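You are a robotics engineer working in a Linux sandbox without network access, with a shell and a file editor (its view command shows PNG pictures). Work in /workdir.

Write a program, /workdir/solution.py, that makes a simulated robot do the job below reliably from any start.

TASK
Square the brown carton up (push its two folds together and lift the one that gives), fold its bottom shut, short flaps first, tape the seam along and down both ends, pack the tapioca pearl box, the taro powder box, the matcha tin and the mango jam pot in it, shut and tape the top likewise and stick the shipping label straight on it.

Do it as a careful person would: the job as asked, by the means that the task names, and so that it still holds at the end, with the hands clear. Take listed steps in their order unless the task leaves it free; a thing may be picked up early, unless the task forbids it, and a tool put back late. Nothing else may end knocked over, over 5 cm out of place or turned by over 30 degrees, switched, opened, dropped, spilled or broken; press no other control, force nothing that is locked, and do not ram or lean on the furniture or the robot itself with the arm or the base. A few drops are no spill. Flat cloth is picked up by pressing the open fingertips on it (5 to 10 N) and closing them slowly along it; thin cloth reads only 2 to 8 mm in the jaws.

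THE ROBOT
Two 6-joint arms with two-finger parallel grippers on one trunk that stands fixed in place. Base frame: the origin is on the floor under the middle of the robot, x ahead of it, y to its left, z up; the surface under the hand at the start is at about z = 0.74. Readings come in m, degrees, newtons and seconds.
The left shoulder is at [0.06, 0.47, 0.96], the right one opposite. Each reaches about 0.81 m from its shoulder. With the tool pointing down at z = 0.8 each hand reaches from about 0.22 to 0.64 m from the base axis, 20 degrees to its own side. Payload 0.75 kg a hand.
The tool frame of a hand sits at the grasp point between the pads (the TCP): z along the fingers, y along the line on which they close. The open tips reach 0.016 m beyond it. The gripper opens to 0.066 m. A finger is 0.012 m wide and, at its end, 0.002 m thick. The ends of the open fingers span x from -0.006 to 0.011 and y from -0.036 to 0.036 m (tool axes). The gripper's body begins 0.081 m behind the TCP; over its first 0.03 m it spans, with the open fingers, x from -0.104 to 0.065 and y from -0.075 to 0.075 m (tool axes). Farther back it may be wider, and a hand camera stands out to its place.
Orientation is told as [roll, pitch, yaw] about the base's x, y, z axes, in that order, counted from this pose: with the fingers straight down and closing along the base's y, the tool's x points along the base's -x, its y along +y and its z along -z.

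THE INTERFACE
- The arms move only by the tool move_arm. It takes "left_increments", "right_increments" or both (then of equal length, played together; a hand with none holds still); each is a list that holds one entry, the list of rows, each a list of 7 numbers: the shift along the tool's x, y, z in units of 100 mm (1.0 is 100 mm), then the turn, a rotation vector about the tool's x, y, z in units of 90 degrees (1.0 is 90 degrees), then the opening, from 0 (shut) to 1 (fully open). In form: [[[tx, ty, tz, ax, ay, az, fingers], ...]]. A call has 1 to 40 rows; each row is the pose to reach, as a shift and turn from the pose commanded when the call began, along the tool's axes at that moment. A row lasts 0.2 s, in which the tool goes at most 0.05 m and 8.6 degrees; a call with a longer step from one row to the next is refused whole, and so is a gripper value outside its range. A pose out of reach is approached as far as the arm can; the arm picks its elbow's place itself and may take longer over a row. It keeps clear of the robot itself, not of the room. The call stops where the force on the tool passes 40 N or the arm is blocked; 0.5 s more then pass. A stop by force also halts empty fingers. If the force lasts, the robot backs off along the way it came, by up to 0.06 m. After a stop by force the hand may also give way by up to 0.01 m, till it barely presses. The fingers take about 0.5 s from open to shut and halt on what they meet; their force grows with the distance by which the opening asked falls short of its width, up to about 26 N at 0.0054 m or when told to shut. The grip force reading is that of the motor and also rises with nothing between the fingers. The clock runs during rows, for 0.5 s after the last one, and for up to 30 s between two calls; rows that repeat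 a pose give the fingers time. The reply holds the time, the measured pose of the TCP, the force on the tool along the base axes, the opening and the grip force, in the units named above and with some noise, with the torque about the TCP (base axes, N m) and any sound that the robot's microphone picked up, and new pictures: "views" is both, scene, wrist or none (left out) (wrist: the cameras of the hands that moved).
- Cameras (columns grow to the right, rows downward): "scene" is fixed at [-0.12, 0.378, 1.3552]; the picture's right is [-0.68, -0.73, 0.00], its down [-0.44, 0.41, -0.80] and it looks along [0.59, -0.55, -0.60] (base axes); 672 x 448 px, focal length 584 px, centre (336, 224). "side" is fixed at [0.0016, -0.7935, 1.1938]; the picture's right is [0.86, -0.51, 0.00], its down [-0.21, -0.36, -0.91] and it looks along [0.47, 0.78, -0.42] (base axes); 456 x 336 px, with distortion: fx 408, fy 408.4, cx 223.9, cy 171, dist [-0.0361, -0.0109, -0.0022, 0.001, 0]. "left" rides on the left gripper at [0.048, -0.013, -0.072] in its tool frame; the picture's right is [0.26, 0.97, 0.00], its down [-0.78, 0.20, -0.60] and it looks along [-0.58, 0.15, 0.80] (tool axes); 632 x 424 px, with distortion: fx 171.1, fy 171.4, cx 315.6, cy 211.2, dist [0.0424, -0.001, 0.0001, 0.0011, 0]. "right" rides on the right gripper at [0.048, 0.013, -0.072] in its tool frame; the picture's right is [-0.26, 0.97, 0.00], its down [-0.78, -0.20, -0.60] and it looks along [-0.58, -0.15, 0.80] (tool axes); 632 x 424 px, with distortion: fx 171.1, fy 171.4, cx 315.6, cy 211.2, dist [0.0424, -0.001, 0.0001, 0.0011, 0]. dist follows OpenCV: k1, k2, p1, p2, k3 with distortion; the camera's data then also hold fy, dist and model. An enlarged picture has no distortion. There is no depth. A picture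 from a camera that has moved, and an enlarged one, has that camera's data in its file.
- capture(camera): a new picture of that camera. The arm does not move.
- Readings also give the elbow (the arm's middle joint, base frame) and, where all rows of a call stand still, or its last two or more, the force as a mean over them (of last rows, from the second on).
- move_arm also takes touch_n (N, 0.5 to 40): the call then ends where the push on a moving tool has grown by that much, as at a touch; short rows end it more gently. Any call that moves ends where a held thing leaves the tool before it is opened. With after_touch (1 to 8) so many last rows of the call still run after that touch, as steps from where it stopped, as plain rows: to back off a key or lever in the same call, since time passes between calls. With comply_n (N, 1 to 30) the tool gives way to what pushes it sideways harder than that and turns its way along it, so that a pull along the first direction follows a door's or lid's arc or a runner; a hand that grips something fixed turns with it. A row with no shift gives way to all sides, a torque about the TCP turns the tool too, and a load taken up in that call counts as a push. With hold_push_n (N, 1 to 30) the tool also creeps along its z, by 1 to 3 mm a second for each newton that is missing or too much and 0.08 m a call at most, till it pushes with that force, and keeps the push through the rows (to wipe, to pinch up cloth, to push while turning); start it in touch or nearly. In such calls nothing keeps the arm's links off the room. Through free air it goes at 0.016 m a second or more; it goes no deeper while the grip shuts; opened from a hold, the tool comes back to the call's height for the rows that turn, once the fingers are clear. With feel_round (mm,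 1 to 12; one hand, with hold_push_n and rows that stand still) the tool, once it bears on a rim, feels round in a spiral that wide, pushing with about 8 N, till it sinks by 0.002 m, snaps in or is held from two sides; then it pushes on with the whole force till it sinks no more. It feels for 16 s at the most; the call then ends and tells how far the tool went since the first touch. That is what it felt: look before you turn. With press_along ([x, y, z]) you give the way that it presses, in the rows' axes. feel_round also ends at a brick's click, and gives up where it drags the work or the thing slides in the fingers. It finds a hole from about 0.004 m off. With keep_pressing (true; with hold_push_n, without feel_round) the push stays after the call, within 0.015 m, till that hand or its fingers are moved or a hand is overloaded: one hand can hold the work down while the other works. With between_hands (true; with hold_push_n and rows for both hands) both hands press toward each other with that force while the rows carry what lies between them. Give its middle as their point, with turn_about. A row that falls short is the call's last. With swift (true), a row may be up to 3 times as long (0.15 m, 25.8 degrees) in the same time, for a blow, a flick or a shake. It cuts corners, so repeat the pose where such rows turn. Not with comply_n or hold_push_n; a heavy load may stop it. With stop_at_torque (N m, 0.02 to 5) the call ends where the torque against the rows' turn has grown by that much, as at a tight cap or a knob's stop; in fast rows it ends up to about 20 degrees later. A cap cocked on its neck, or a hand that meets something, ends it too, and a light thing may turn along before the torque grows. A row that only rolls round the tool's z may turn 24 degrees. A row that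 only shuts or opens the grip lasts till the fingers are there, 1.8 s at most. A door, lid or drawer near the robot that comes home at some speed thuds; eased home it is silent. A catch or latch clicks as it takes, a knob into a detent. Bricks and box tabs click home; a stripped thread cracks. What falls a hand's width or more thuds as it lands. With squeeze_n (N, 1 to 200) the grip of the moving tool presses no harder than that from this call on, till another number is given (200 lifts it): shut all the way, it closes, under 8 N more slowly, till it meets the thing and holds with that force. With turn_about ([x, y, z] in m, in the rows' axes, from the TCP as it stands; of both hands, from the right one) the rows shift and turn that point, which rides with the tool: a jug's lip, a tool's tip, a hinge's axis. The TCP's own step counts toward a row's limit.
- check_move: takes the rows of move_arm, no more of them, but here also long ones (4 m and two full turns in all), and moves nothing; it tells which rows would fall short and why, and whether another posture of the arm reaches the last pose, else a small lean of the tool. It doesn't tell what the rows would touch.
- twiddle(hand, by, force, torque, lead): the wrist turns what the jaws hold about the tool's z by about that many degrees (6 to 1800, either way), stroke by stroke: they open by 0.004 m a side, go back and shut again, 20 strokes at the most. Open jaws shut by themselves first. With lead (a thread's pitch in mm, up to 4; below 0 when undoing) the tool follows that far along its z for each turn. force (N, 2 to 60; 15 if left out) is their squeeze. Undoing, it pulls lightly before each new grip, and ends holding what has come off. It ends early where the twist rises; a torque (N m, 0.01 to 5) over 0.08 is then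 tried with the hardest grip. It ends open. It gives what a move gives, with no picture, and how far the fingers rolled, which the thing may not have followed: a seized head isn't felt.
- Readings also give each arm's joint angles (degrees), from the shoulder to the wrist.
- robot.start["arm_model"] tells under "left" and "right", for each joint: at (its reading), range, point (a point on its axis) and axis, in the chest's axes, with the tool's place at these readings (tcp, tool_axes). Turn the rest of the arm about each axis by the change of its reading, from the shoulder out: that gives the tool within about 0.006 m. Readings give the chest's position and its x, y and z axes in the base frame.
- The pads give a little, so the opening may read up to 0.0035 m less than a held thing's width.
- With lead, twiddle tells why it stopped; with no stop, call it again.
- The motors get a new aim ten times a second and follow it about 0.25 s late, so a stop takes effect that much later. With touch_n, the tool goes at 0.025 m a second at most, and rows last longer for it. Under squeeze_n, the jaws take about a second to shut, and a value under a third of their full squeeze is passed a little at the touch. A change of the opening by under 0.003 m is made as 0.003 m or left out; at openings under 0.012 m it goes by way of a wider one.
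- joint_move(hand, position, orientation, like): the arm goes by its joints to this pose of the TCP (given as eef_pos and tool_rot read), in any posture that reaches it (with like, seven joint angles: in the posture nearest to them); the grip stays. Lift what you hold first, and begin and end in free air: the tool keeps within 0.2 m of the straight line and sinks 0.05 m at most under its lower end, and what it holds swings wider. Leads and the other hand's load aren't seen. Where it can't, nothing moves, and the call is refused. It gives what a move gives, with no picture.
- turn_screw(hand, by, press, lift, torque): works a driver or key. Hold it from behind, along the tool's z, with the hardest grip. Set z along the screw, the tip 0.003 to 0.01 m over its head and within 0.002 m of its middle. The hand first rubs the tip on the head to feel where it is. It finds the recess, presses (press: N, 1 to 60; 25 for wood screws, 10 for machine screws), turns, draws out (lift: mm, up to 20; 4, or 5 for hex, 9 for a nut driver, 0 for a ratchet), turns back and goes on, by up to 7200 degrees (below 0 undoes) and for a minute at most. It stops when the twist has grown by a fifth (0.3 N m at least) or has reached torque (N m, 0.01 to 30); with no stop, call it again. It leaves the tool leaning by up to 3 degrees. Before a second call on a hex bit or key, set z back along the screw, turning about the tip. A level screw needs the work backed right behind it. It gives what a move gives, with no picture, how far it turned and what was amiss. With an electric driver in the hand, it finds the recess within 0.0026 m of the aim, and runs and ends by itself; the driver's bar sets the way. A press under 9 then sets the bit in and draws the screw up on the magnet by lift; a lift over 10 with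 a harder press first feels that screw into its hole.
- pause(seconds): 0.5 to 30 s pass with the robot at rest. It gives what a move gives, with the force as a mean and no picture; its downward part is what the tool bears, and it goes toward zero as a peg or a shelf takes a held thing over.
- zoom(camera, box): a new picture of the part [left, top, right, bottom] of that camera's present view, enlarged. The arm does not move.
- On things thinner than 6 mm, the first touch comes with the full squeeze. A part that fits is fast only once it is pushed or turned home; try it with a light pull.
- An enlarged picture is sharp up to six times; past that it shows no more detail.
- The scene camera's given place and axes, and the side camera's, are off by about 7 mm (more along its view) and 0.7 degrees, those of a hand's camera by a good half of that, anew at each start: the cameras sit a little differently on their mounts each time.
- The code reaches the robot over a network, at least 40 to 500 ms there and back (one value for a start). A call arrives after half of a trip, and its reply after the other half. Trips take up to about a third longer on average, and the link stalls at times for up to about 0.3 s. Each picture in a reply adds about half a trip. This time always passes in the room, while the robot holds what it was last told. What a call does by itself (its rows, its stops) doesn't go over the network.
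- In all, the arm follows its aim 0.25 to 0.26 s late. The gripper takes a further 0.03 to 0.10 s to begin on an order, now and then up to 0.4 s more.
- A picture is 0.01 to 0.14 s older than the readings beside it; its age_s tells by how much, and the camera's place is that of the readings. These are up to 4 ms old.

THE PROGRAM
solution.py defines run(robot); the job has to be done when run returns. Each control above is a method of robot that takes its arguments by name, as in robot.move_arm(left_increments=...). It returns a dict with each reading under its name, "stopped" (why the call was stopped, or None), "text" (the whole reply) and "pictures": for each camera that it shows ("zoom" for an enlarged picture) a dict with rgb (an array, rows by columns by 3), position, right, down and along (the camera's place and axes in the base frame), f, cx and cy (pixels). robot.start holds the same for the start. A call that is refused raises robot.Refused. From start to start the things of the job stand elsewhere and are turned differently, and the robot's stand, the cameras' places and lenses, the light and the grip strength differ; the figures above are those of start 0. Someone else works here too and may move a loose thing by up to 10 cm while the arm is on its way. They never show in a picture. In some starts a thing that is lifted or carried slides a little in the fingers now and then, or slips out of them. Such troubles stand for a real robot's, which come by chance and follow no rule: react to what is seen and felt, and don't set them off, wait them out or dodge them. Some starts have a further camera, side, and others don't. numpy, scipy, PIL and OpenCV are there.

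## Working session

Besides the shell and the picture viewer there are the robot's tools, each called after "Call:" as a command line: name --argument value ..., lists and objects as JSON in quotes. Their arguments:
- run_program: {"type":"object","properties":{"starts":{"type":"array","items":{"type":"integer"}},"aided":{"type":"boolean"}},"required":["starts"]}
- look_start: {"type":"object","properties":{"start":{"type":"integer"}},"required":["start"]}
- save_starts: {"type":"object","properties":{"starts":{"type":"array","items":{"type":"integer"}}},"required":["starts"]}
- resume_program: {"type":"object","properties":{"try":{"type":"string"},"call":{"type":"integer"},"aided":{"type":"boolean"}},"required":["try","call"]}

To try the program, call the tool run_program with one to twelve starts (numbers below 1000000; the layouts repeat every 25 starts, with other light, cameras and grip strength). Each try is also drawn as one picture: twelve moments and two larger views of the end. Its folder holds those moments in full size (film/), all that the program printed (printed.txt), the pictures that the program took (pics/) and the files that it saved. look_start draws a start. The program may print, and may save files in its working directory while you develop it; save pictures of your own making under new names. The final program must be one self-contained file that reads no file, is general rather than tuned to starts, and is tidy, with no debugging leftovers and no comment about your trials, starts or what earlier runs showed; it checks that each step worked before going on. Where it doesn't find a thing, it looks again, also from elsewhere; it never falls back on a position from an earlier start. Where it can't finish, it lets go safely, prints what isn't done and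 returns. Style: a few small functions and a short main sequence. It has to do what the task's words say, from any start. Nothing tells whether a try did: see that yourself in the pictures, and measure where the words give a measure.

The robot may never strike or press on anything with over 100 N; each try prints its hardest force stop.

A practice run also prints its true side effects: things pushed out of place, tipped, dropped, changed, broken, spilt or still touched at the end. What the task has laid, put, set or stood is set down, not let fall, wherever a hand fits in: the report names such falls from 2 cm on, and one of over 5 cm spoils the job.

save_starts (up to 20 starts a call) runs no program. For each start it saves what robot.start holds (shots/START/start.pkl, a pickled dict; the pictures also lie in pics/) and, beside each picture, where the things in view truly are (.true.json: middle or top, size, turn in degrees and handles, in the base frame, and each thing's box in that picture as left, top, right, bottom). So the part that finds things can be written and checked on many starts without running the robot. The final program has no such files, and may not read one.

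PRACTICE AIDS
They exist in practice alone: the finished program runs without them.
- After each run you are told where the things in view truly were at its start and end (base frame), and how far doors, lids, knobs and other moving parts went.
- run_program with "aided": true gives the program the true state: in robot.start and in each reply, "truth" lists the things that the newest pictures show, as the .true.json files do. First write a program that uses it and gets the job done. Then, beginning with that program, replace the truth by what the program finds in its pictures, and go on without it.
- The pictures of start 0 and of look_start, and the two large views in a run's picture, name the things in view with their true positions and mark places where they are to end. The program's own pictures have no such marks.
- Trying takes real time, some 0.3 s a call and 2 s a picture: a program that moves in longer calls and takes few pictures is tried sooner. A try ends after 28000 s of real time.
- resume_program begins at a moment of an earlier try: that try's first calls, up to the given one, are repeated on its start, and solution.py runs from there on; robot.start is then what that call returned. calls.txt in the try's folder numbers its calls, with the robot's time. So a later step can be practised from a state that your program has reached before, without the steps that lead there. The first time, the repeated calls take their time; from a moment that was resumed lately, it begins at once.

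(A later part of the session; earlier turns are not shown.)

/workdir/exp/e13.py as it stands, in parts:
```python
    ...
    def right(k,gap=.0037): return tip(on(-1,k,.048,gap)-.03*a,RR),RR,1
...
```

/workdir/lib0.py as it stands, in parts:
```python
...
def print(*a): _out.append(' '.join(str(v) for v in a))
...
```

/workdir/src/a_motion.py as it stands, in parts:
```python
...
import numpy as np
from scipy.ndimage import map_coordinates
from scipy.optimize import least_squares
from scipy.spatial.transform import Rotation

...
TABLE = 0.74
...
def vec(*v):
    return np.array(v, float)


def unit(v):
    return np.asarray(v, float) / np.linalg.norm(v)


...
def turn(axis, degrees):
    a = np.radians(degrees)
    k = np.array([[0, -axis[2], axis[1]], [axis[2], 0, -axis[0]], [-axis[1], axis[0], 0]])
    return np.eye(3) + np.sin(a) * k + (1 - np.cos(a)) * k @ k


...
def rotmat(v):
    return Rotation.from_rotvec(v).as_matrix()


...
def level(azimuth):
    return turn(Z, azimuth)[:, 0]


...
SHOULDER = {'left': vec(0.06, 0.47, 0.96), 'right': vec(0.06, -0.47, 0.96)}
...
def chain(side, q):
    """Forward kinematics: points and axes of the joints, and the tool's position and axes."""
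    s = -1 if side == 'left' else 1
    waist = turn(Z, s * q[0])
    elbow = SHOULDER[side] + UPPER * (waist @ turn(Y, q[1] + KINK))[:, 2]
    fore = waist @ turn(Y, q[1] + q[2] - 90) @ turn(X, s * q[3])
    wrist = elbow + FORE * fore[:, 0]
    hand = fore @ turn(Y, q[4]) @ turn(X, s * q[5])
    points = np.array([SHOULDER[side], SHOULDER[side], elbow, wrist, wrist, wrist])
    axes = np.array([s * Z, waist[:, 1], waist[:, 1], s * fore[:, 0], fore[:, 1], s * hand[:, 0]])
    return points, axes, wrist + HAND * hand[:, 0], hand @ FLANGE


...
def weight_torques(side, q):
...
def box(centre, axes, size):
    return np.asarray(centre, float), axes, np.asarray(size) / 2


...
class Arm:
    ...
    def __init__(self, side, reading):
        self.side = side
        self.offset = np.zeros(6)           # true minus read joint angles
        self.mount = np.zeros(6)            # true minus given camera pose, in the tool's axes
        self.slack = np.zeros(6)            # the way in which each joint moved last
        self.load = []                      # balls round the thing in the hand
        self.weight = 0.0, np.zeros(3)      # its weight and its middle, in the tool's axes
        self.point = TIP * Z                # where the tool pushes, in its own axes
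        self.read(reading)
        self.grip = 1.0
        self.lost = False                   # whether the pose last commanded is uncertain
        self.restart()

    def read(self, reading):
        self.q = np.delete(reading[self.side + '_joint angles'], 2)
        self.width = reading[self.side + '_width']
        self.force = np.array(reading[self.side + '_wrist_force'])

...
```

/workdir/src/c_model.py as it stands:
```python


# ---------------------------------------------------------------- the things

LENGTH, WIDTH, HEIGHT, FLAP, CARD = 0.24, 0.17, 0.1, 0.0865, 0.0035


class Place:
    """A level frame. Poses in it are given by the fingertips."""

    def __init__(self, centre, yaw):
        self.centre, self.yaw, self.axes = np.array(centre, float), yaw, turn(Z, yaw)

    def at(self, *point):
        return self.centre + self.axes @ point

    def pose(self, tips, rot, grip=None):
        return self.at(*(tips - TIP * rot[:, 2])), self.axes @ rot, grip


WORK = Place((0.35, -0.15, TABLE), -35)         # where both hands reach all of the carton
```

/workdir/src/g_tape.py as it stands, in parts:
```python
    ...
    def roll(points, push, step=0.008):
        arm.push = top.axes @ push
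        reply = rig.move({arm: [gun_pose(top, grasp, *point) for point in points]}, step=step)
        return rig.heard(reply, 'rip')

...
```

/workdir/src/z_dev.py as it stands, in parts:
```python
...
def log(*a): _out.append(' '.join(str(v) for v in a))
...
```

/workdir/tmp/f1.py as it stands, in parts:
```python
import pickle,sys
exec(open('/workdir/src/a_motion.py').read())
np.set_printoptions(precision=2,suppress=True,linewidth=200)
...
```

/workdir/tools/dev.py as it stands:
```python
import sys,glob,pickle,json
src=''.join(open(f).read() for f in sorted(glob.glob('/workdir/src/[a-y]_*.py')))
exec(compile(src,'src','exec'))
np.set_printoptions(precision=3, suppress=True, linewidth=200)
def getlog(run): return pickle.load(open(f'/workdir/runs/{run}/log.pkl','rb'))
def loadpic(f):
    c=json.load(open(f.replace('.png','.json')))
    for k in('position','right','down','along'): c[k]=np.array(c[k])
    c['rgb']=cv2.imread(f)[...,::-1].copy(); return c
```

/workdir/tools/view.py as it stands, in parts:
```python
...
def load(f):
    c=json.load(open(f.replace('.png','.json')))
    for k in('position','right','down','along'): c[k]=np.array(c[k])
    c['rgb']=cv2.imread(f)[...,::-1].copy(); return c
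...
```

```bash
cd /workdir && cat > src/b_camera.py <<'E'


# ---------------------------------------------------------------- cameras

PIXEL = 1 / 171                         # radians
COLOURS = {                             # log red/green, log blue/green and log green, against the table's
    'table': ((0, 0, -0.1), (0.06, 0.06, 0.5)),
    'card': ((0.336, -0.21, -0.2), (0.07, 0.08, 0.6)),
    'dark': ((0.13, 0.07, -1.6), (0.15, 0.15, 0.45)),
    'white': ((0.13, 0.07, 0.3), (0.05, 0.06, 0.5)),
}


def project(cam, points):
    d = np.asarray(points) - cam['position']
    depth = np.maximum(d @ cam['along'], 1e-3)
    x, y = d @ cam['right'] / depth, d @ cam['down'] / depth
    if 'dist' in cam:
        k1, k2, p1, p2, _ = cam['dist']
        r2 = np.minimum(x * x + y * y, 8)
        scale = 1 + k1 * r2 + k2 * r2 * r2
        x, y = (x * scale + 2 * p1 * x * y + p2 * (r2 + 2 * x * x),
                y * scale + p1 * (r2 + 2 * y * y) + 2 * p2 * x * y)
    return np.stack([cam['f'] * x + cam['cx'], cam.get('fy', cam['f']) * y + cam['cy']], -1)


class View:
    """A picture from a hand's camera, with each pixel sorted by its colour."""

    def __init__(self, arm, picture):
        self.arm, self.q, self.cam = arm, arm.q, dict(picture)
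        pos, rot = chain(arm.side, arm.q)[2:]
        self.seat = rot.T @ (picture['position'] - pos)
        self.seat_axes = rot.T @ np.column_stack([picture[key] for key in ('right', 'down', 'along')])
        self.locate()
        self.rgb = picture['rgb'].astype(np.float32)
        r, g, b = np.log(cv2.GaussianBlur(self.rgb, (0, 0), 0.7) + 3).transpose(2, 0, 1)
        self.tones = np.dstack([r - g, b - g, g])
        if arm.table is None:
            tones = self.sample(self.tones, grid((0.27, 0.6), (-0.55, 0.3), TABLE)).reshape(-1, 3)
            tones = tones[tones[:, 2] > np.log(60)]
            green = tones[:, 0] + tones[:, 1] / 2
            arm.table = np.median(tones[green < np.percentile(green, 35)], axis=0)
        self.tones -= arm.table
        misfit = [(((self.tones - mean) / spread) ** 2).sum(2) for mean, spread in COLOURS.values()]
        self.colours = np.argmin(misfit + [np.full_like(g, 12)], axis=0).astype(np.float32) + 1

    def locate(self):
        pos, rot = chain(self.arm.side, self.q + self.arm.offset)[2:]
        self.eye = pos + rot @ (self.seat + self.arm.mount[:3] / 1000)
        self.axes = rot @ rotmat(np.radians(self.arm.mount[3:])) @ self.seat_axes
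        self.cam.update(zip(('position', 'right', 'down', 'along'), (self.eye, *self.axes.T)))

    def sample(self, image, points, how=cv2.INTER_NEAREST):
        """The image at these points (rows by columns by 3); 0 where they are out of sight."""
        return cv2.remap(image, project(self.cam, points).astype(np.float32), None, how)

    def shows(self, points, colours):
        return np.isin(self.sample(self.colours, points), [list(COLOURS).index(c) + 1 for c in colours.split()])


def grid(xs, ys, z, step=0.004):
    return np.dstack(np.broadcast_arrays(np.arange(*xs, step)[:, None], np.arange(*ys, step), z))


def hits(eye, points, boxes):
    """Whether the rays from the eye through the points meet any of the boxes."""
    centres, axes, halves = boxes
    start = np.einsum('kj,kji->ki', eye - centres, axes)
    way = np.tensordot(points - eye, axes, (-1, 1)) + 1e-12
    middle, half = -start / way, halves / np.abs(way)
    return ((middle + half).min(-1) > np.maximum((middle - half).max(-1), 0)).any(-1)


class Shape:
    """A thing made of boxes, which depend on some numbers: millimetres and degrees."""

    def __init__(self, build, numbers, spread, inside, outside, spacing=0.012):
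        self.build, self.inside, self.outside = build, inside, outside
        self.numbers, self.spread = np.array(numbers, float), np.array(spread, float)
        self.marks = []                 # points on the edges: box, edge's axis, place in the box
        for k, (_, _, half) in enumerate(build(self.numbers)):
            for axis in range(3):
                count = int(2 * half[axis] / spacing + 0.3)
                self.marks += [(k, axis, *np.roll((t, u, v), axis)) for u in (-1, 1) for v in (-1, 1)
                               for t in (2 * np.arange(count) + 1) / count - 1]
        self.marks = np.array(self.marks)

    def state(self, numbers):
        """Its boxes, the marks on their edges and the directions of these."""
        boxes = centres, axes, halves = [np.array(part) for part in zip(*self.build(numbers))]
        k, axis = self.marks[:, :2].T.astype(int)
        return boxes, centres[k] + np.einsum('kij,kj->ki', axes[k], halves[k] * self.marks[:, 2:]), axes[k, :, axis]


def outline(view, shape, reach):
    """Seek the shape's outline within so many pixels. Gives the marks found, and for each the plane through
    the eye in which it was seen."""
    boxes, points, ways = shape.state(shape.numbers)
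    rays = points - view.eye
    across = np.cross(rays, ways)
    across *= PIXEL * np.linalg.norm(rays, axis=1)[:, None] / np.linalg.norm(across, axis=1)[:, None]
    across[hits(view.eye, points + 0.05 * across, boxes)] *= -1
    met = hits(view.eye, points + np.multiply.outer((0.05, 1.5, 3, -1.5), across), boxes)
    marks = np.flatnonzero(~met[:3].any(0) & met[3])
    if not len(marks):
        return marks, np.zeros((0, 3))
    steps = np.arange(-reach - 3, reach + 3.1, 0.5)
    line = points[marks, None] + across[marks, None] * steps[:, None]
    inner, outer = (uniform_filter1d(view.shows(line, c) * 1.0, 4) for c in (shape.inside, shape.outside))
    merit = inner[:, 2:-10] * outer[:, 11:-1]
    k = np.argmax(gaussian_filter1d(merit, 1) - 0.3 * np.abs(steps[6:-6]) / reach, axis=1)
    rows = np.arange(len(marks))
    rgb = view.sample(view.rgb, line, cv2.INTER_LINEAR)[rows[:, None], k[:, None] + np.arange(13)]
    start, end = rgb[:, :3].mean(1, keepdims=True), rgb[:, -3:].mean(1, keepdims=True)
    share = np.clip(((rgb - end) * (start - end)).sum(2) / (((start - end) ** 2).sum(2) + 1), 0, 1)
    shift = steps[k + 6] + (share[:, 2:-2].sum(1) - 4.5) / 2
    planes = np.cross(rays[marks] + across[marks] * shift[:, None], ways[marks]) @ view.axes
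    good = merit[rows, k] > 0.5
    return marks[good], planes[good] / np.linalg.norm(planes[good], axis=1)[:, None]


def fit(views, shapes, reaches, arms=()):
    """Bring the shapes' outlines onto the pictures; the errors of these arms are found along with them.
    Gives the share of the outline's marks that agree, and their number."""
    owners = [(shape, 'numbers', shape.numbers, shape.spread) for shape in shapes]
    owners += [(arm, key, np.zeros(6), spread) for arm in arms for key, spread in ARM_ERRORS.items()]
    guess, spread = (np.concatenate([owner[k] for owner in owners]) for k in (2, 3))

    def misfit(x):
        for (owner, key, *_), part in zip(owners, np.split(x, np.cumsum([len(o[2]) for o in owners]))):
            setattr(owner, key, part)
        points = {shape: shape.state(shape.numbers)[1] for shape in shapes}
        for view in views if arms else ():
            view.locate()
        rays = [(points[shape][marks] - view.eye) @ view.axes for view, shape, marks, _ in found]
        rays, planes = np.vstack(rays), np.vstack([f[3] for f in found])
        return (rays * planes).sum(1) / np.linalg.norm(rays, axis=1) / PIXEL

    x = np.concatenate([getattr(owner, key) for owner, key, *_ in owners])
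    for reach in reaches:
        found = [(view, shape, *outline(view, shape, reach)) for view in views for shape in shapes]
        slopes = np.array([misfit(x + 0.01 * step) for step in np.eye(len(x))])
        errors = misfit(x)
        slopes, change = (slopes - errors).T / 0.01, np.zeros(len(x))
        for scale in np.geomspace(reach, reach / 6, 8):
            weighted = slopes.T / (1 + ((errors + slopes @ change) / scale) ** 2) / (reach / 2) ** 2
            change = np.linalg.solve(weighted @ slopes + np.diag(spread ** -2.0),
                                     (guess - x) / spread ** 2 - weighted @ errors)
        x = x + change
    return misfit(x), found


ARM_ERRORS = {'offset': vec(1, 1, 1, 3, 2, 3), 'mount': vec(4, 4, 4, 0.4, 0.4, 0.4)}
E
python3 - <<'E'
s=open('/workdir/src/a_motion.py').read()
s=s.replace("from scipy.ndimage import map_coordinates\nfrom scipy.optimize import least_squares\n","from scipy.ndimage import gaussian_filter1d, uniform_filter1d\n")
s=s.replace("# true minus given camera pose, in the tool's axes\n","# true minus given camera pose: mm and degrees in the tool's axes\n        self.table = None                   # the table's colour in its camera\n")
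open('/workdir/src/a_motion.py','w').write(s)
s=open('/workdir/src/c_model.py').read()
s+='''

def carton_boxes(angle=90, top=(0, 0, 0, 0), bottom=(0, 0, 0, 0)):
    """Walls and flaps round the carton's middle. Flaps are listed far, left, near, right."""
    boxes, short = [], level(angle)
    walls = [(X * LENGTH, short, WIDTH), (short * WIDTH, -X, LENGTH), (-X * LENGTH, -short, WIDTH), (-short * WIDTH, X, LENGTH)]
    for k, (across, along, length) in enumerate(walls):
        out = vec(along[1], -along[0], 0)
        middle, hinge = (across + CARD * out) / 2, HEIGHT / 2 + (0.0005 if k % 2 else -0.003)
        boxes.append(box(middle, np.column_stack([along, out, Z]), (length, CARD, 2 * hinge)))
        for side, bend in ((1, top[k]), (-1, bottom[k])):
            axes = turn(along, -side * bend) @ np.column_stack([along, out, side * Z])
            boxes.append(box(middle + side * hinge * Z + axes[:, 2] * FLAP / 2, axes, (length - 0.004, CARD, FLAP)))
    return boxes


def placed(boxes, origin, axes):
    return [(origin + axes @ centre, axes @ own, half) for centre, own, half in boxes]


def spot(numbers):
    """The place that a shape's first three numbers tell."""
    return Place((numbers[0] / 1000, numbers[1] / 1000, TABLE), numbers[2])


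def lying_boxes(place, angle):
    """The carton lies on a long wall, whose middle is the place."""
    axes = place.axes @ np.column_stack([-Y, Z, -X])
    return placed(carton_boxes(angle), place.at(0, 0, CARD) + axes @ level(angle) * WIDTH / 2, axes)
'''
open('/workdir/src/c_model.py','w').write(s)
E
cat > tools/data.py <<'E'
exec(open('/workdir/tools/dev.py').read())
import os
class A:
    def __init__(s,side): s.side=side; s.offset=np.zeros(6); s.mount=np.zeros(6); s.table=None
def dataset(run,arms=None,first=0):
    L=getlog(run); T={}; arms=arms or {s:A(s) for s in('left','right')}; V=[]
    fs=[f for f in sorted(glob.glob(f'/workdir/runs/{run}/pics/*.png')) if '/000_' not in f]
    caps=[e for e in L if e['name'] in('capture','zoom')]; caps=caps[len(caps)-len(fs):]
    for e in L:
        for t in e['reply'].get('truth') or []: T[t['name']]=t
        if any(e is c for c in caps):
            f=fs.pop(0); c=e['args']['camera']
            if c in arms and e['n']>=first:
                arms[c].q=e['arms'][c]['q']; v=View(arms[c],loadpic(f)); v.file=f; v.truth=dict(T); v.n=e['n']; V.append(v)
    return arms,V,T
RUNS=[f'075_start{s}' for s in(0,3,4,8,9,12,15,18,21,24)]
def draw(v,shapes,found=(),crop=None,zoom=1):
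    im=cv2.resize(v.cam['rgb'],None,fx=zoom,fy=zoom,interpolation=cv2.INTER_CUBIC)
    for sh in shapes:
        _,P,_=sh.state(sh.numbers)
        for vv,s2,m,pl in found:
            if vv is v and s2 is sh:
                r=(P[m]-v.eye)@v.axes; e=(r*pl).sum(1)/np.linalg.norm(r,axis=1)/PIXEL
                for p,ee in zip((project(v.cam,P[m])+.5)*zoom-.5,e): cv2.circle(im,(int(round(p[0])),int(round(p[1]))),1,(0,0,255) if abs(ee)<.7 else(255,0,0),-1)
    return im
def sheet(ims,cols,scale,out='/workdir/tmp/m1.png'):
    ims=[cv2.resize(i,None,fx=scale,fy=scale,interpolation=cv2.INTER_AREA) for i in ims]
    while len(ims)%cols: ims.append(ims[0]*0)
    cv2.imwrite(out,np.vstack([np.hstack(ims[i:i+cols]) for i in range(0,len(ims),cols)])[...,::-1])
E
cat > tmp/v1.py <<'E'
exec(open('/workdir/tools/data.py').read())
import time
CALS={}
for run in RUNS:
    t0=time.time(); arms,V,T=dataset(run); t=T['brown carton']; t1=time.time()
    x0=vec(t['centre'][0]*1e3,t['centre'][1]*1e3,t['yaw']+90)
    sh=Shape(lambda n:lying_boxes(spot(n),2),x0+(8,-8,2),(100,100,30),'card','table')
    e,found=fit(V,[sh],(24,12,6,3,2,2),list(arms.values()))
    print(run,'%.1f %.1f'%(t1-t0,time.time()-t1),len(e),'med %.2f in %.2f'%(np.median(abs(e)),np.mean(abs(e)<.7)),(sh.numbers-x0).round(1),*[np.r_[a.offset,a.mount].round(1) for a in arms.values()],sep=' ')
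    CALS[run]={s:(a.offset,a.mount) for s,a in arms.items()}
    if run==RUNS[4]: sheet([draw(v,[sh],found) for v in V],3,.75)
pickle.dump(CALS,open('/workdir/tmp/cals.pkl','wb'))
E
python3 tmp/v1.py
```

```text
075_start0 1.1 1.2 1142 med 0.17 in 0.89 [-3.3  2.5  0.3] [ 0.1 -0.3  0.2 -1.   1.8 -0.   4.6 -1.6 -9.3 -0.1  0.   0. ] [-1.1 -0.1 -0.   3.5  1.2  1.5  0.6  3.1 -1.1 -0.4  0.1  0. ]
075_start3 0.9 1.3 1070 med 0.19 in 0.89 [3.5 4.2 0.4] [ 0.2  0.5 -0.2 -2.9  1.  -0.  -5.1  4.7  4.1  0.1  0.3 -0. ] [ 0.3  0.3 -0.2  0.5 -1.4 -4.5 -0.1 -2.6 -1.1 -0.1 -0.4 -0. ]
075_start4 1.0 1.3 1080 med 0.17 in 0.88 [4.5 0.6 0.4] [-0.4 -0.1 -0.3  0.6  0.4 -1.5 -2.4  0.9 -4.  -0.1  0.2  0. ] [-0.   0.4 -0.6  0.5 -1.   3.5  2.2 -3.4 -0.3 -0.  -0.4  0.1]
075_start8 1.0 1.2 1017 med 0.23 in 0.83 [ 1.6 -1.  -0. ] [-1.7 -0.   0.1  4.1  0.8 -0.3 -1.   1.3 -1.   0.1  0.1 -0. ] [-1.1  0.1 -0.3  2.8  0.6 -0.8 -2.4 -0.3  1.2  0.1 -0.  -0. ]
075_start9 0.9 1.2 1045 med 0.15 in 0.88 [2.9 3.5 0.3] [ 0.6  0.   0.1 -3.1  0.1  2.8  4.5 -0.  -1.7 -0.   0.2 -0.1] [-0.4  0.2 -0.3  1.6 -0.3 -1.   0.3  0.6 -5.8  0.  -0.1 -0. ]
075_start12 0.9 1.4 1318 med 0.20 in 0.88 [ 3.1 -5.3 -0.4] [-0.1 -0.1  0.2  1.8 -2.7  0.2 -0.8  1.  -0.5  0.3 -0.4 -0. ] [ 0.5  0.4 -0.3 -3.6  0.3  1.3  4.1 -1.   0.6 -0.1 -0.3  0. ]
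075_start15 0.9 1.5 1036 med 0.16 in 0.84 [ 6.1 -0.9 -0.3] [-0.3  0.4 -0.7 -0.4  0.7 -4.   0.7  0.7  1.  -0.1  0.   0.1] [ 0.9  0.8 -1.1 -3.  -0.1  0.7 -1.9 -3.4  8.2  0.8 -0.4  0. ]
075_start18 1.1 1.0 991 med 0.21 in 0.83 [ 1.  -6.9 -1.1] [ 0.7  0.4 -0.6 -1.4 -0.3 -1.9  0.2  4.5  0.1 -0.2  0.  -0. ] [-0.2  0.3 -0.2 -2.6  0.9 -1.8  6.8 -0.6 -5.8  0.1 -0.  -0. ]
075_start21 0.9 1.2 1121 med 0.18 in 0.89 [ 5.3 -5.8 -0.6] [ 0.2  0.3 -0.5  0.1 -0.8  4.7  1.2  6.7 -2.8 -0.5 -0.3 -0.1] [ 0.   0.3 -0.2 -3.   0.6  1.4 -3.7  0.2 -5.   0.3 -0.   0. ]
075_start24 1.3 1.4 1206 med 0.18 in 0.89 [-6.  -1.8 -0.5] [ 1.4  0.3 -0.4 -2.4  0.7 -3.6  2.1 -2.7 -6.2  0.3 -0.1  0.1] [-0.1  0.2 -0.1 -1.6  2.3 -0.5  4.1  0.6 -5.   0.1 -0.2 -0. ]
```

```bash
cd /workdir && cat > tmp/v2.py <<'E'
exec(open('/workdir/tools/data.py').read())
CALS=pickle.load(open('tmp/cals.pkl','rb')); ims=[]
for run in RUNS:
    arms,V,T=dataset(run); r=getlog(run)[2]['reply']
    print(run,r['chest position'],r['chest axes'][0], np.round(1e3*(chain('left',np.delete(r['left_joint angles'],2))[2]-r['left_eef_pos']),1),np.round(1e3*(chain('right',np.delete(r['right_joint angles'],2))[2]-r['right_eef_pos']),1))
    for s,a in arms.items(): a.offset,a.mount=CALS[run][s]
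    for v in V[:2]:
        v.locate(); p,R=chain(v.arm.side,v.q+v.arm.offset)[2:]
        for sg in(-1,1):
            P=np.array([p+R@vec(x,sg*y,.016) for x,y in((-.006,.033),(.006,.033),(.006,.035),(-.006,.035))]); uv=project(v.cam,P)
            c=np.round(project(v.cam,p+R@vec(0,sg*.034,.016))).astype(int); im=cv2.resize(v.cam['rgb'][c[1]-17:c[1]+18,c[0]-17:c[0]+18],None,fx=5,fy=5,interpolation=cv2.INTER_CUBIC)
            im=(255*(im/255)**.6).astype(np.uint8)
            for u in (uv-c+17.5)*5: cv2.circle(im,(int(u[0]),int(u[1])),2,(255,0,0),-1)
            ims.append(im)
sheet(ims,8,1)
E
python3 tmp/v2.py
```

```text
075_start0 [-0.0001, 0.0001, 0.96] [1.0, 0.0, 0.0] [ 0.2 -0.3 -0.4] [ 0.3 -0.2 -0.2]
075_start3 [0.0002, -0.0001, 0.9601] [1.0, 0.0, 0.0] [ 0.3 -0.6 -0.1] [ 0.8 -0.2  0.5]
075_start4 [-0.0, 0.0, 0.9598] [1.0, 0.0, 0.0] [ 0.5 -0.4  0.2] [ 0.3 -0.2  0.3]
075_start8 [0.0002, 0.0001, 0.9601] [1.0, 0.0, 0.0] [ 0.8 -0.2  0.2] [ 0.2 -0.1  0.4]
075_start9 [0.0001, -0.0001, 0.9598] [1.0, 0.0, 0.0] [ 0.5 -0.1  0.3] [ 0.3 -0.   0.2]
075_start12 [0.0001, 0.0001, 0.9601] [1.0, 0.0, 0.0] [ 0.2 -0.2 -0.2] [ 0.5 -0.3 -0. ]
075_start15 [-0.0001, -0.0, 0.96] [1.0, 0.0, 0.0] [ 0.2 -0.1  0. ] [0.3 0.4 0. ]
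075_start18 [0.0, -0.0001, 0.9599] [1.0, 0.0, 0.0] [ 0.2 -0.3  0.3] [0.6 0.2 0.3]
075_start21 [-0.0002, -0.0002, 0.9599] [1.0, 0.0, 0.0] [ 0.5 -0.3  0.7] [0.3 0.2 0.1]
075_start24 [-0.0001, 0.0, 0.96] [1.0, 0.0, 0.0] [ 0.4 -0.3  0.3] [ 0.2 -0.1 -0.2]
```

View /workdir/tmp/m1.png

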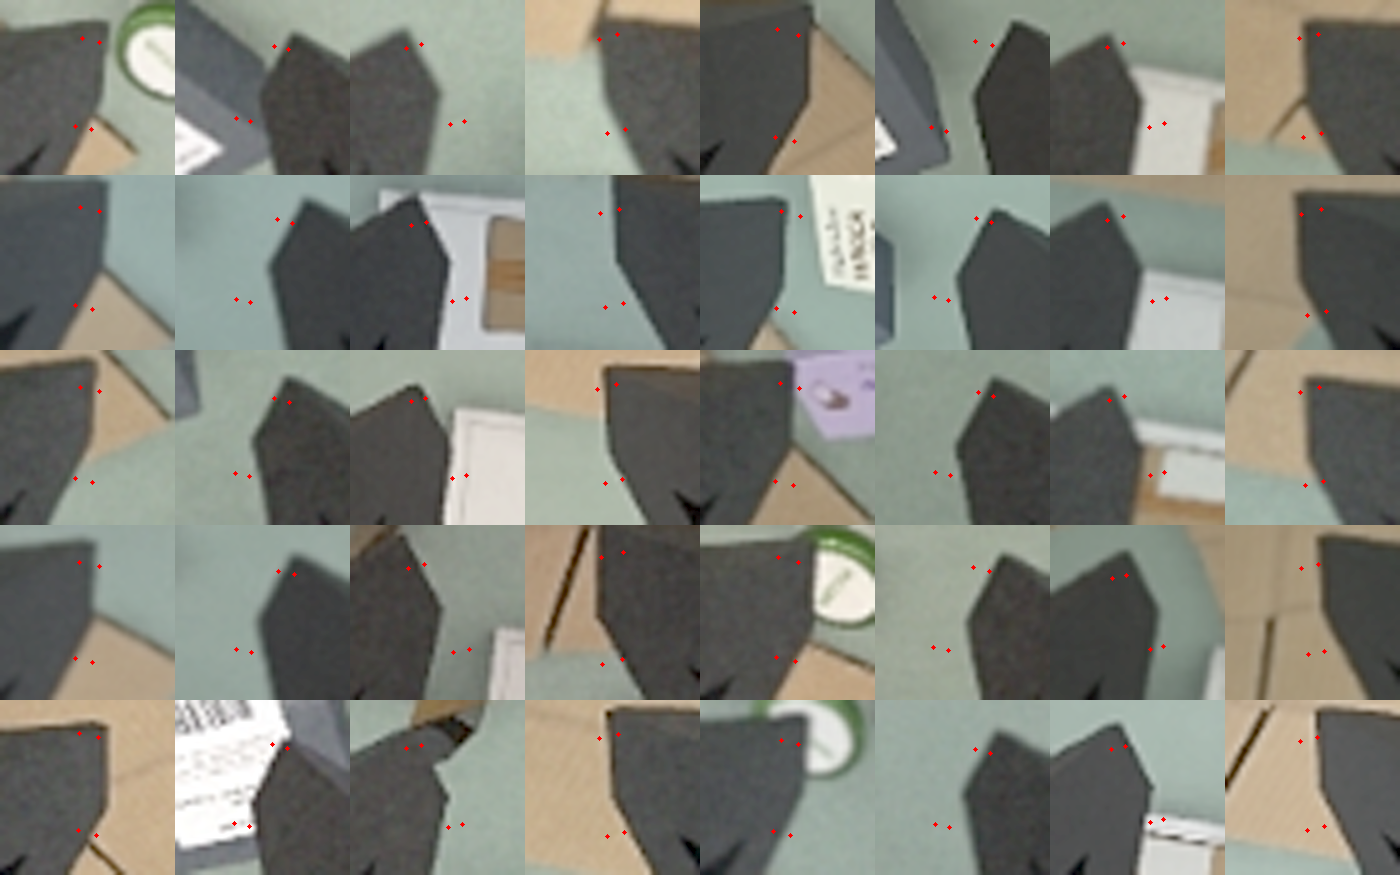

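```bash
cd /workdir && cat > tmp/v3.py <<'E'
exec(open('/workdir/tools/data.py').read())
from scipy.optimize import least_squares
D=[]
for run in RUNS:
    arms,V,T=dataset(run); t=T['brown carton']
    x0=vec(t['centre'][0]*1e3,t['centre'][1]*1e3,t['yaw']+90)
    sh=Shape(lambda n:lying_boxes(spot(n),2),x0,(100,100,30),'card','table')
    e,found=fit(V,[sh],(24,12,6,3,3),list(arms.values()))
    P=sh.state(x0)[1]
    for s,a in arms.items():
        O=[(v.q,v.seat,v.seat_axes,P[m],pl) for v,_,m,pl in found if v.arm is a]
        D.append((run,s,O,np.r_[a.offset,a.mount]))
pickle.dump(D,open('tmp/obs.pkl','wb'))
E
python3 tmp/v3.py; cat > tmp/v4.py <<'E'
exec(open('/workdir/tools/data.py').read())
from scipy.optimize import least_squares
D=pickle.load(open('tmp/obs.pkl','rb'))
def res(side,O,x,ex):
    out=[]
    for q,seat,sa,P,pl in O:
        tau=weight_torques(side,q)
        pts,ax,pos,rot=chain(side,q+x[:6]+ex.get('g',np.zeros(6))*tau)
        if 'l' in ex: pos=pos+1e-3*(ex['l'][0]*unit(pts[2]-pts[1])+ex['l'][1]*unit(pts[3]-pts[2]))
        if 'r' in ex: M=rotmat(np.radians([*ex['r'],0])); pos=SHOULDER[side]+M@(pos-SHOULDER[side]); rot=M@rot
        if 't' in ex: pos=pos+ex['t']*1e-3
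        eye=pos+rot@(seat+x[6:9]/1000); A=rot@rotmat(np.radians(x[9:12]))@sa
        r=(P-eye)@A; out.append((r*pl).sum(1)/np.linalg.norm(r,axis=1)/PIXEL)
    return np.concatenate(out)
N={'t':(3,5),'r':(2,.5),'l':(2,3),'g':(6,.3)}
for run,side,O,x0 in D:
    line=f'{run[4:]:8s}{side[0]} '
    for mode in('','t','tr','tl','tg'):
        sp=np.concatenate([[1,1,1,3,2,3,4,4,4,.4,.4,.4]]+[[N[m][1]]*N[m][0] for m in mode])
        def f(x):
            ex={};k=12
            for m in mode: ex[m]=x[k:k+N[m][0]]; k+=N[m][0]
            return np.r_[res(side,O,x,ex),x/sp*.5]
        r=least_squares(f,np.r_[x0,np.zeros(len(sp)-12)],loss='cauchy',f_scale=.4,max_nfev=25)
        line+=f'| {mode} {r.cost:.1f} '+(str(r.x[12:].round(1)) if mode in('t',) else str(r.x[15:].round(1)) if mode in('tl','tr') else '')
    print(line)
E
python3 tmp/v4.py
```

```text
start0  l |  28.4 | t 22.4 [ 8.3  1.1 -0.5]| tr 21.3 [-0.1  0.5]| tl 20.2 [4.8 7. ]| tg 21.1 
start0  r |  26.6 | t 22.5 [ 1.8 -1.6  1.5]| tr 19.8 [ 0.3 -0.3]| tl 21.7 [1.8 1.7]| tg 20.0 
start3  l |  25.8 | t 24.3 [0.4 0.4 3.5]| tr 23.3 [ 0.2 -0.4]| tl 22.7 [4.  2.4]| tg 22.4 
start3  r |  43.6 | t 20.1 [-5.9 -2.3  0.5]| tr 17.2 [ 0.3 -0.3]| tl 18.5 [3.6 4.2]| tg 18.1 
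start4  l |  21.0 | t 20.3 [ 0.7  1.  -2. ]| tr 19.2 [0.3 0.4]| tl 19.9 [1.6 1. ]| tg 19.3 
start4  r |  40.3 | t 24.9 [-6.3  1.5 -1.2]| tr 23.0 [0.2 0.2]| tl 23.7 [2.4 2.7]| tg 23.3 
start8  l |  27.3 | t 20.0 [-2.3  5.1  9.8]| tr 17.7 [-0.1 -0.5]| tl 19.7 [1.2 2.9]| tg 17.4 
start8  r |  26.6 | t 25.8 [-0.2 -1.2  1.2]| tr 21.7 [ 0.4 -0.4]| tl 23.9 [3.8 2.6]| tg 22.4 
start9  l |  22.6 | t 21.8 [ 0.1 -1.4 -1.5]| tr 20.4 [0.1 0.4]| tl 20.2 [2.  4.4]| tg 21.4 
start9  r |  34.3 | t 21.0 [-4.1 -2.6 -0.7]| tr 20.8 [ 0.1 -0.1]| tl 18.9 [3.1 5. ]| tg 19.7 
start12 l |  47.3 | t 33.6 [-9.9  3.7  3.1]| tr 33.5 [-0.  -0.1]| tl 30.4 [5.4 9.1]| tg 33.0 
start12 r |  26.0 | t 25.3 [-1.2  1.2  1. ]| tr 24.0 [-0.1 -0.3]| tl 24.3 [1.4 4.1]| tg 24.3 
start15 l |  30.4 | t 25.0 [-10.2  -1.4   2.7]| tr 23.3 [-0.8  0.4]| tl 23.3 [3.6 5.8]| tg 24.2 
start15 r |  32.0 | t 20.8 [-4.5 -1.6 -0.8]| tr 20.2 [ 0.2 -0.1]| tl 20.3 [1.5 2.3]| tg 19.7 
start18 l |  36.4 | t 26.6 [-11.9   1.7   3.4]| tr 24.8 [-0.7  0.5]| tl 26.0 [3.2 5.2]| tg 26.4 
start18 r |  27.4 | t 22.2 [ 4.2 -2.2  1.6]| tr 21.9 [ 0.1 -0.2]| tl 22.1 [1.4 1.6]| tg 21.7 
start21 l |  38.3 | t 25.7 [-9.7  2.8  0.4]| tr 25.2 [-0.2  0.2]| tl 23.3 [3.6 5.2]| tg 25.5 
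start21 r |  17.4 | t 17.2 [-0.4  0.5  0.9]| tr 16.6 [ 0.2 -0.1]| tl 16.3 [3.8 3.2]| tg 16.7 
start24 l |  25.5 | t 24.1 [-0.6 -1.9  0.3]| tr 23.2 [0.3 0.3]| tl 23.6 [1.9 2.7]| tg 22.5 
start24 r |  48.6 | t 25.9 [ 8.4 -2.1  1. ]| tr 24.3 [-0.1 -0.5]| tl 23.5 [2.  7.1]| tg 23.5 
```

```bash
cd /workdir && cat > tmp/v5.py <<'E'
exec(open('/workdir/tmp/v4.py').read().split("N={")[0])
Ls=pickle.load(open('tmp/layouts.pkl','rb'))
names=['xlong','xshort','left','right','z','zright','upper','fore','g1','g2','g3','g4','g5']
def f(run,side,O,x,g):
    t=Ls[int(run.split('start')[1])]['brown carton']; pl=Place((*t['centre'][:2],TABLE),t['yaw']+90); O2=[]
    for q,seat,sa,P,p in O:
        L=(P-pl.centre)@pl.axes; L=L.copy()
        L[:,0]+=np.sign(L[:,0])*1e-3*(g[0]*(abs(L[:,0])>.135)+g[1]*((abs(L[:,0])>.131)&(abs(L[:,0])<.135)))
        L[:,1]+=1e-3*(g[2]*(L[:,1]>.116)-g[3]*(L[:,1]<-.286)); L[:,2]+=1e-3*(g[4]+g[5]*np.clip(-(L[:,1]+.12)/.17,0,1))
        O2.append((q,seat,sa,pl.centre+L@pl.axes.T,p))
    return res(side,O2,x,dict(t=x[12:15],l=g[6:8],g=np.r_[0,g[8:13]]))
sp=np.r_[1,1,1,3,2,3,4,4,4,.4,.4,.4,8,8,8]
for use in([],[0,1,2,3],[0,1,2,3,5,8,9,10,11,12],[0,1,2,3,5,6,7,8,9,10,11,12]):
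    G=np.zeros(13); Xs=[np.r_[d[3],0,0,0] for d in D]
    for it in range(5):
        S=np.eye(len(use))*1e-2; b=np.zeros(len(use)); keep=[]; cost=0
        for (run,side,O,_),x in zip(D,Xs):
            e=f(run,side,O,x,G); w=1/(1+(e/.4)**2)/.25; cost+=np.log(1+(e/.4)**2).sum()*.08
            Jx=np.array([f(run,side,O,x+.01*k,G)-e for k in np.eye(15)]).T/.01
            Jg=np.array([f(run,side,O,x,G+.01*np.eye(13)[k])-e for k in use]).reshape(len(use),len(e)).T/.01
            Hi=np.linalg.inv(Jx.T*w@Jx+np.diag(sp**-2.)); bx=-Jx.T*w@e-x/sp**2; C=Jx.T*w@Jg
            S+=Jg.T*w@Jg-C.T@Hi@C; b+=-Jg.T*w@e-C.T@Hi@bx; keep.append((Hi,bx,C))
        dg=np.linalg.solve(S,b) if use else np.zeros(0); G[use]+=dg
        for x,(Hi,bx,C) in zip(Xs,keep): x+=Hi@(bx-C@dg)
    print('cost %.1f'%(cost/20),{names[k]:round(G[k],2) for k in use})
    Xs=np.array(Xs); print(' mean l',Xs[::2].mean(0).round(1),'\n mean r',Xs[1::2].mean(0).round(1),'\n sd',Xs.std(0).round(1))
print(Xs.round(1))
E
python3 tmp/v5.py
```

```text
cost 23.3 {}
 mean l [-0.   0.3 -0.4 -0.5  0.1 -0.4  0.3  1.4 -1.7 -0.   0.  -0.  -3.2  1.2  1.8] 
 mean r [ 0.1  0.4 -0.4 -0.5  0.3  0.   1.3 -0.5 -1.4  0.1 -0.2  0.  -0.9 -0.9  0.6] 
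 sd [0.8 0.3 0.2 2.3 1.1 2.3 3.1 2.5 3.9 0.3 0.2 0.  5.3 2.  2.4]
cost 21.9 {'xlong': np.float64(-1.38), 'xshort': np.float64(-1.77), 'left': np.float64(-1.16), 'right': np.float64(-2.63)}
 mean l [ 0.1 -0.1  0.1 -0.5  0.2 -0.2 -0.6  0.9 -1.6 -0.1  0.  -0.  -0.3 -1.3 -2. ] 
 mean r [ 0.2  0.   0.1 -0.4  0.2  0.1 -0.3 -0.6 -0.9  0.1 -0.1  0.   1.5 -0.3 -2. ] 
 sd [0.8 0.3 0.2 2.3 1.1 2.3 3.1 2.4 3.9 0.3 0.2 0.  5.2 1.9 2.4]
cost 21.7 {'xlong': np.float64(-1.59), 'xshort': np.float64(-1.97), 'left': np.float64(-1.08), 'right': np.float64(-3.26), 'zright': np.float64(-0.15), 'g1': np.float64(-0.0), 'g2': np.float64(-0.01), 'g3': np.float64(-0.04), 'g4': np.float64(-0.12), 'g5': np.float64(0.0)}
 mean l [ 0.1 -0.1  0.2 -0.5  0.2 -0.2 -0.6  1.  -1.6 -0.  -0.  -0.   0.1 -1.4 -2.8] 
 mean r [ 0.3 -0.2  0.3 -0.4  0.2  0.2 -0.3 -0.8 -1.5  0.1 -0.1  0.   2.4  0.  -3.6] 
 sd [0.8 0.3 0.2 2.3 1.1 2.3 3.  2.4 3.8 0.3 0.2 0.1 5.3 2.  2.4]
cost 21.7 {'xlong': np.float64(-1.35), 'xshort': np.float64(-1.72), 'left': np.float64(-1.18), 'right': np.float64(-2.51), 'zright': np.float64(-0.06), 'upper': np.float64(0.31), 'fore': np.float64(1.34), 'g1': np.float64(0.01), 'g2': np.float64(0.02), 'g3': np.float64(-0.04), 'g4': np.float64(-0.12), 'g5': np.float64(0.02)}
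 mean l [ 0.1 -0.3  0.2 -0.5  0.2 -0.3 -0.6  1.  -1.4 -0.  -0.  -0.  -0.7 -0.5 -2.7] 
 mean r [ 0.3 -0.3  0.3 -0.4  0.2  0.1 -0.3 -0.9 -1.1  0.1 -0.1  0.   1.5 -0.6 -2.7] 
 sd [0.8 0.3 0.2 2.3 1.1 2.3 3.1 2.5 3.9 0.3 0.2 0.1 5.2 1.8 2.3]
[[ 0.6 -0.8  0.4 -1.   1.9  0.1  3.3 -2.3 -8.9 -0.1  0.1  0.   9.3 -0.1 -4.5]
 [-1.2 -0.5  0.5  3.6  1.1  1.7 -0.5  3.  -1.1 -0.4  0.1  0.   4.2 -0.8 -2. ]
 [ 0.8  0.2  0.2 -2.9  0.9  0.2 -6.6  2.8  4.8 -0.   0.3 -0.   4.8 -0.7 -0.7]
 [ 0.  -0.2  0.3  0.5 -1.5 -4.4 -0.8 -2.8 -0.8 -0.1 -0.4 -0.  -4.  -0.7 -2. ]
 [ 0.2 -1.   0.4  0.6  0.5 -1.3 -2.9  0.3 -3.9 -0.   0.1  0.   3.6 -0.4 -6.4]
 [-0.3 -0.7  0.3  0.6 -1.1  3.6  1.1 -4.  -0.1 -0.1 -0.4  0.1 -4.1  2.  -4.6]
 [-1.6  0.2  0.   4.   0.7 -0.4 -2.4  1.9  0.7  0.1  0.2  0.   0.9  2.5  5.3]
 [-0.8 -0.2  0.1  2.9  0.6 -0.5 -2.7  0.   1.7  0.2 -0.1  0.   2.2 -0.9 -1.4]
 [ 1.  -0.6  0.4 -3.1  0.2  2.9  3.5 -1.1 -1.9 -0.   0.2 -0.1  1.8 -1.9 -5.9]
 [-0.5 -0.6  0.4  1.7 -0.5 -0.9 -1.   0.2 -5.4  0.  -0.1 -0.  -2.7 -0.9 -3.5]
 [-0.5 -0.3  0.3  1.7 -2.7  0.2 -1.2  0.4  0.1  0.2 -0.4 -0.  -8.6  1.9 -1.6]
 [ 1.2 -0.1  0.2 -3.6  0.3  1.5  2.3 -0.9  1.  -0.1 -0.2  0.   1.1  1.1 -1.9]
 [-0.5 -0.2 -0.1 -0.4  0.7 -3.9 -0.4  0.8  1.6 -0.   0.   0.1 -6.2 -3.  -2.8]
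 [ 1.4 -0.3 -0.2 -2.9 -0.1  0.9 -4.7 -3.7  7.9  0.8 -0.2  0.  -1.4 -2.2 -4.7]
 [-0.  -0.3  0.1 -1.4 -0.3 -1.7 -0.9  4.2  1.1 -0.1 -0.   0.  -6.8 -1.2 -2.7]
 [ 1.1 -0.2  0.2 -2.5  0.9 -1.7  5.7 -1.4 -4.6 -0.   0.  -0.   6.4 -2.7 -2.4]
 [-0.1 -0.3  0.   0.1 -0.8  4.9  1.4  5.4 -2.1 -0.6 -0.5 -0.1 -6.5  1.6 -3.2]
 [ 0.9 -0.3  0.4 -3.   0.4  1.6 -5.2 -0.1 -5.3  0.3  0.1  0.   2.2  1.3 -2.7]
 [ 0.8 -0.3  0.  -2.5  0.8 -3.5 -0.  -2.4 -5.7  0.3 -0.   0.1  1.1 -4.1 -3.8]
 [ 0.7 -0.3  0.4 -1.6  2.2 -0.4  3.   0.4 -4.6  0.1 -0.2 -0.  10.7 -2.6 -2.2]]
```

```bash
cd /workdir && python3 - <<'E'
s=open('src/b_camera.py').read()
s=s.replace("""    share = np.clip(((rgb - end) * (start - end)).sum(2) / (((start - end) ** 2).sum(2) + 1), 0, 1)
""","""    contrast = start - end              # mostly one of hue, since a thing's rim is often shaded
    contrast -= 0.9 * start * (contrast * start).sum(2, keepdims=True) / ((start ** 2).sum(2, keepdims=True) + 1)
    share = np.clip(((rgb - end) * contrast).sum(2) / (((start - end) * contrast).sum(2) + 1), -0.2, 1.2)
""")
open('src/b_camera.py','w').write(s)
s=open('tmp/v5.py').read()
s=s.replace("for use in([],[0,1,2,3],[0,1,2,3,5,8,9,10,11,12],[0,1,2,3,5,6,7,8,9,10,11,12])","for use in([],[0,1,2,3])").replace("print(Xs.round(1))","").replace("round(G[k],2)","float(round(G[k],2))")
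open('tmp/v5.py','w').write(s)
E
python3 tmp/v3.py; python3 tmp/v5.py; cat > tmp/v6.py <<'E'
exec(open('/workdir/tools/data.py').read())
from scipy.optimize import least_squares
D=pickle.load(open('tmp/obs.pkl','rb'))
def res(side,O,x,c):
    out=[]; M=rotmat(np.radians(x[15:18]))
    for q,seat,sa,P,pl in O:
        pts,ax,pos,rot=chain(side,q+x[:6]); pos=c+M@(pos-c)+x[12:15]*1e-3; rot=M@rot
        eye=pos+rot@(seat+x[6:9]/1000); A=rot@rotmat(np.radians(x[9:12]))@sa
        r=(P-eye)@A; out.append((r*pl).sum(1)/np.linalg.norm(r,axis=1)/PIXEL)
    return np.concatenate(out)
e=1e-3
for name,ex,c in(('none',[e]*6,Z),('yaw',[e]*5+[1],Z),('rot chest',[e]*3+[.5,.5,1],.96*Z),('rot floor',[e]*3+[.5,.5,1],0*Z),('t',[8,3,3,e,e,e],Z),('all',[3,3,3,.5,.5,1],.96*Z)):
    sp=np.r_[1,1,1,3,2,3,4,4,4,.4,.4,.4,ex]; R=[least_squares(lambda x:np.r_[res(side,O,x*sp,c),x*.5],np.r_[x0,[0]*6]/sp,loss='cauchy',f_scale=.4,max_nfev=25) for run,side,O,x0 in D]
    Xs=np.array([r.x*sp for r in R]); print(name,'%.2f'%np.mean([r.cost for r in R]),'\n mean',Xs.mean(0).round(1),'\n sd  ',Xs.std(0).round(1))
E
python3 tmp/v6.py
```

```text
cost 12.0 {}
 mean l [ 0.1  0.2 -0.2 -0.4  0.2 -0.3 -0.1  1.  -1.6 -0.1  0.  -0.  -1.6  0.   1.2] 
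 mean r [ 0.2  0.2 -0.2 -0.5  0.3  0.1  0.2 -0.3 -1.2  0.1 -0.2  0.   0.2 -1.   0. ] 
 sd [0.8 0.3 0.2 2.3 1.1 2.3 3.  2.4 3.9 0.3 0.2 0.1 4.9 1.8 2.3]
cost 11.8 {'xlong': -0.22, 'xshort': -0.44, 'left': 0.33, 'right': -0.7}
 mean l [ 0.1  0.1 -0.1 -0.4  0.2 -0.2 -0.3  0.9 -1.6 -0.1  0.  -0.  -0.9  0.2  0.2] 
 mean r [ 0.2  0.2 -0.1 -0.5  0.3  0.1 -0.1 -0.3 -1.3  0.1 -0.2  0.   0.6 -0.4 -0.2] 
 sd [0.8 0.3 0.2 2.3 1.1 2.3 3.  2.4 3.9 0.3 0.2 0.1 4.9 1.8 2.3]
none 21.54 
 mean [ 0.1  0.  -0.  -0.5  0.2 -0.   0.1  0.3 -1.4  0.  -0.1 -0.  -0.  -0.   0.  -0.  -0.  -0. ] 
 sd   [0.8 0.4 0.4 2.3 1.1 2.4 3.1 2.5 4.2 0.3 0.3 0.  0.  0.  0.  0.  0.  0. ]
yaw 14.44 
 mean [ 0.2  0.1 -0.2 -0.5  0.3 -0.1  0.   0.4 -1.3  0.1 -0.1  0.   0.  -0.   0.  -0.  -0.   0. ] 
 sd   [0.9 0.2 0.3 2.3 1.1 2.4 3.  2.4 3.9 0.3 0.2 0.  0.  0.  0.  0.  0.  0.6]
rot chest 12.65 
 mean [ 0.2  0.2 -0.2 -0.5  0.2 -0.1  0.   0.4 -1.4  0.1 -0.1  0.   0.  -0.   0.   0.  -0.   0. ] 
 sd   [0.8 0.3 0.2 2.3 1.1 2.4 3.2 2.3 4.  0.3 0.2 0.  0.  0.  0.  0.1 0.3 0.6]
rot floor 11.78 
 mean [ 0.1  0.2 -0.2 -0.5  0.2 -0.1 -0.1  0.3 -1.6  0.  -0.1  0.  -0.   0.  -0.   0.1 -0.1  0.2] 
 sd   [1.2 0.3 0.2 2.3 1.1 2.4 3.1 2.3 4.  0.3 0.2 0.  0.  0.  0.  0.1 0.3 0.8]
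t 12.33 
 mean [ 0.1  0.2 -0.2 -0.5  0.2 -0.1  0.   0.4 -1.4  0.  -0.1  0.  -0.7 -0.5  0.6  0.  -0.   0. ] 
 sd   [0.8 0.3 0.2 2.3 1.1 2.4 3.  2.4 4.  0.3 0.2 0.  5.  1.9 2.4 0.  0.  0. ]
all 11.16 
 mean [ 0.2  0.2 -0.2 -0.5  0.2 -0.1 -0.   0.4 -1.6  0.  -0.1  0.  -0.2 -0.9  0.   0.1 -0.1  0.1] 
 sd   [0.7 0.3 0.2 2.3 1.1 2.4 3.1 2.3 4.  0.3 0.2 0.  0.7 2.  1.5 0.1 0.3 0.5]
```

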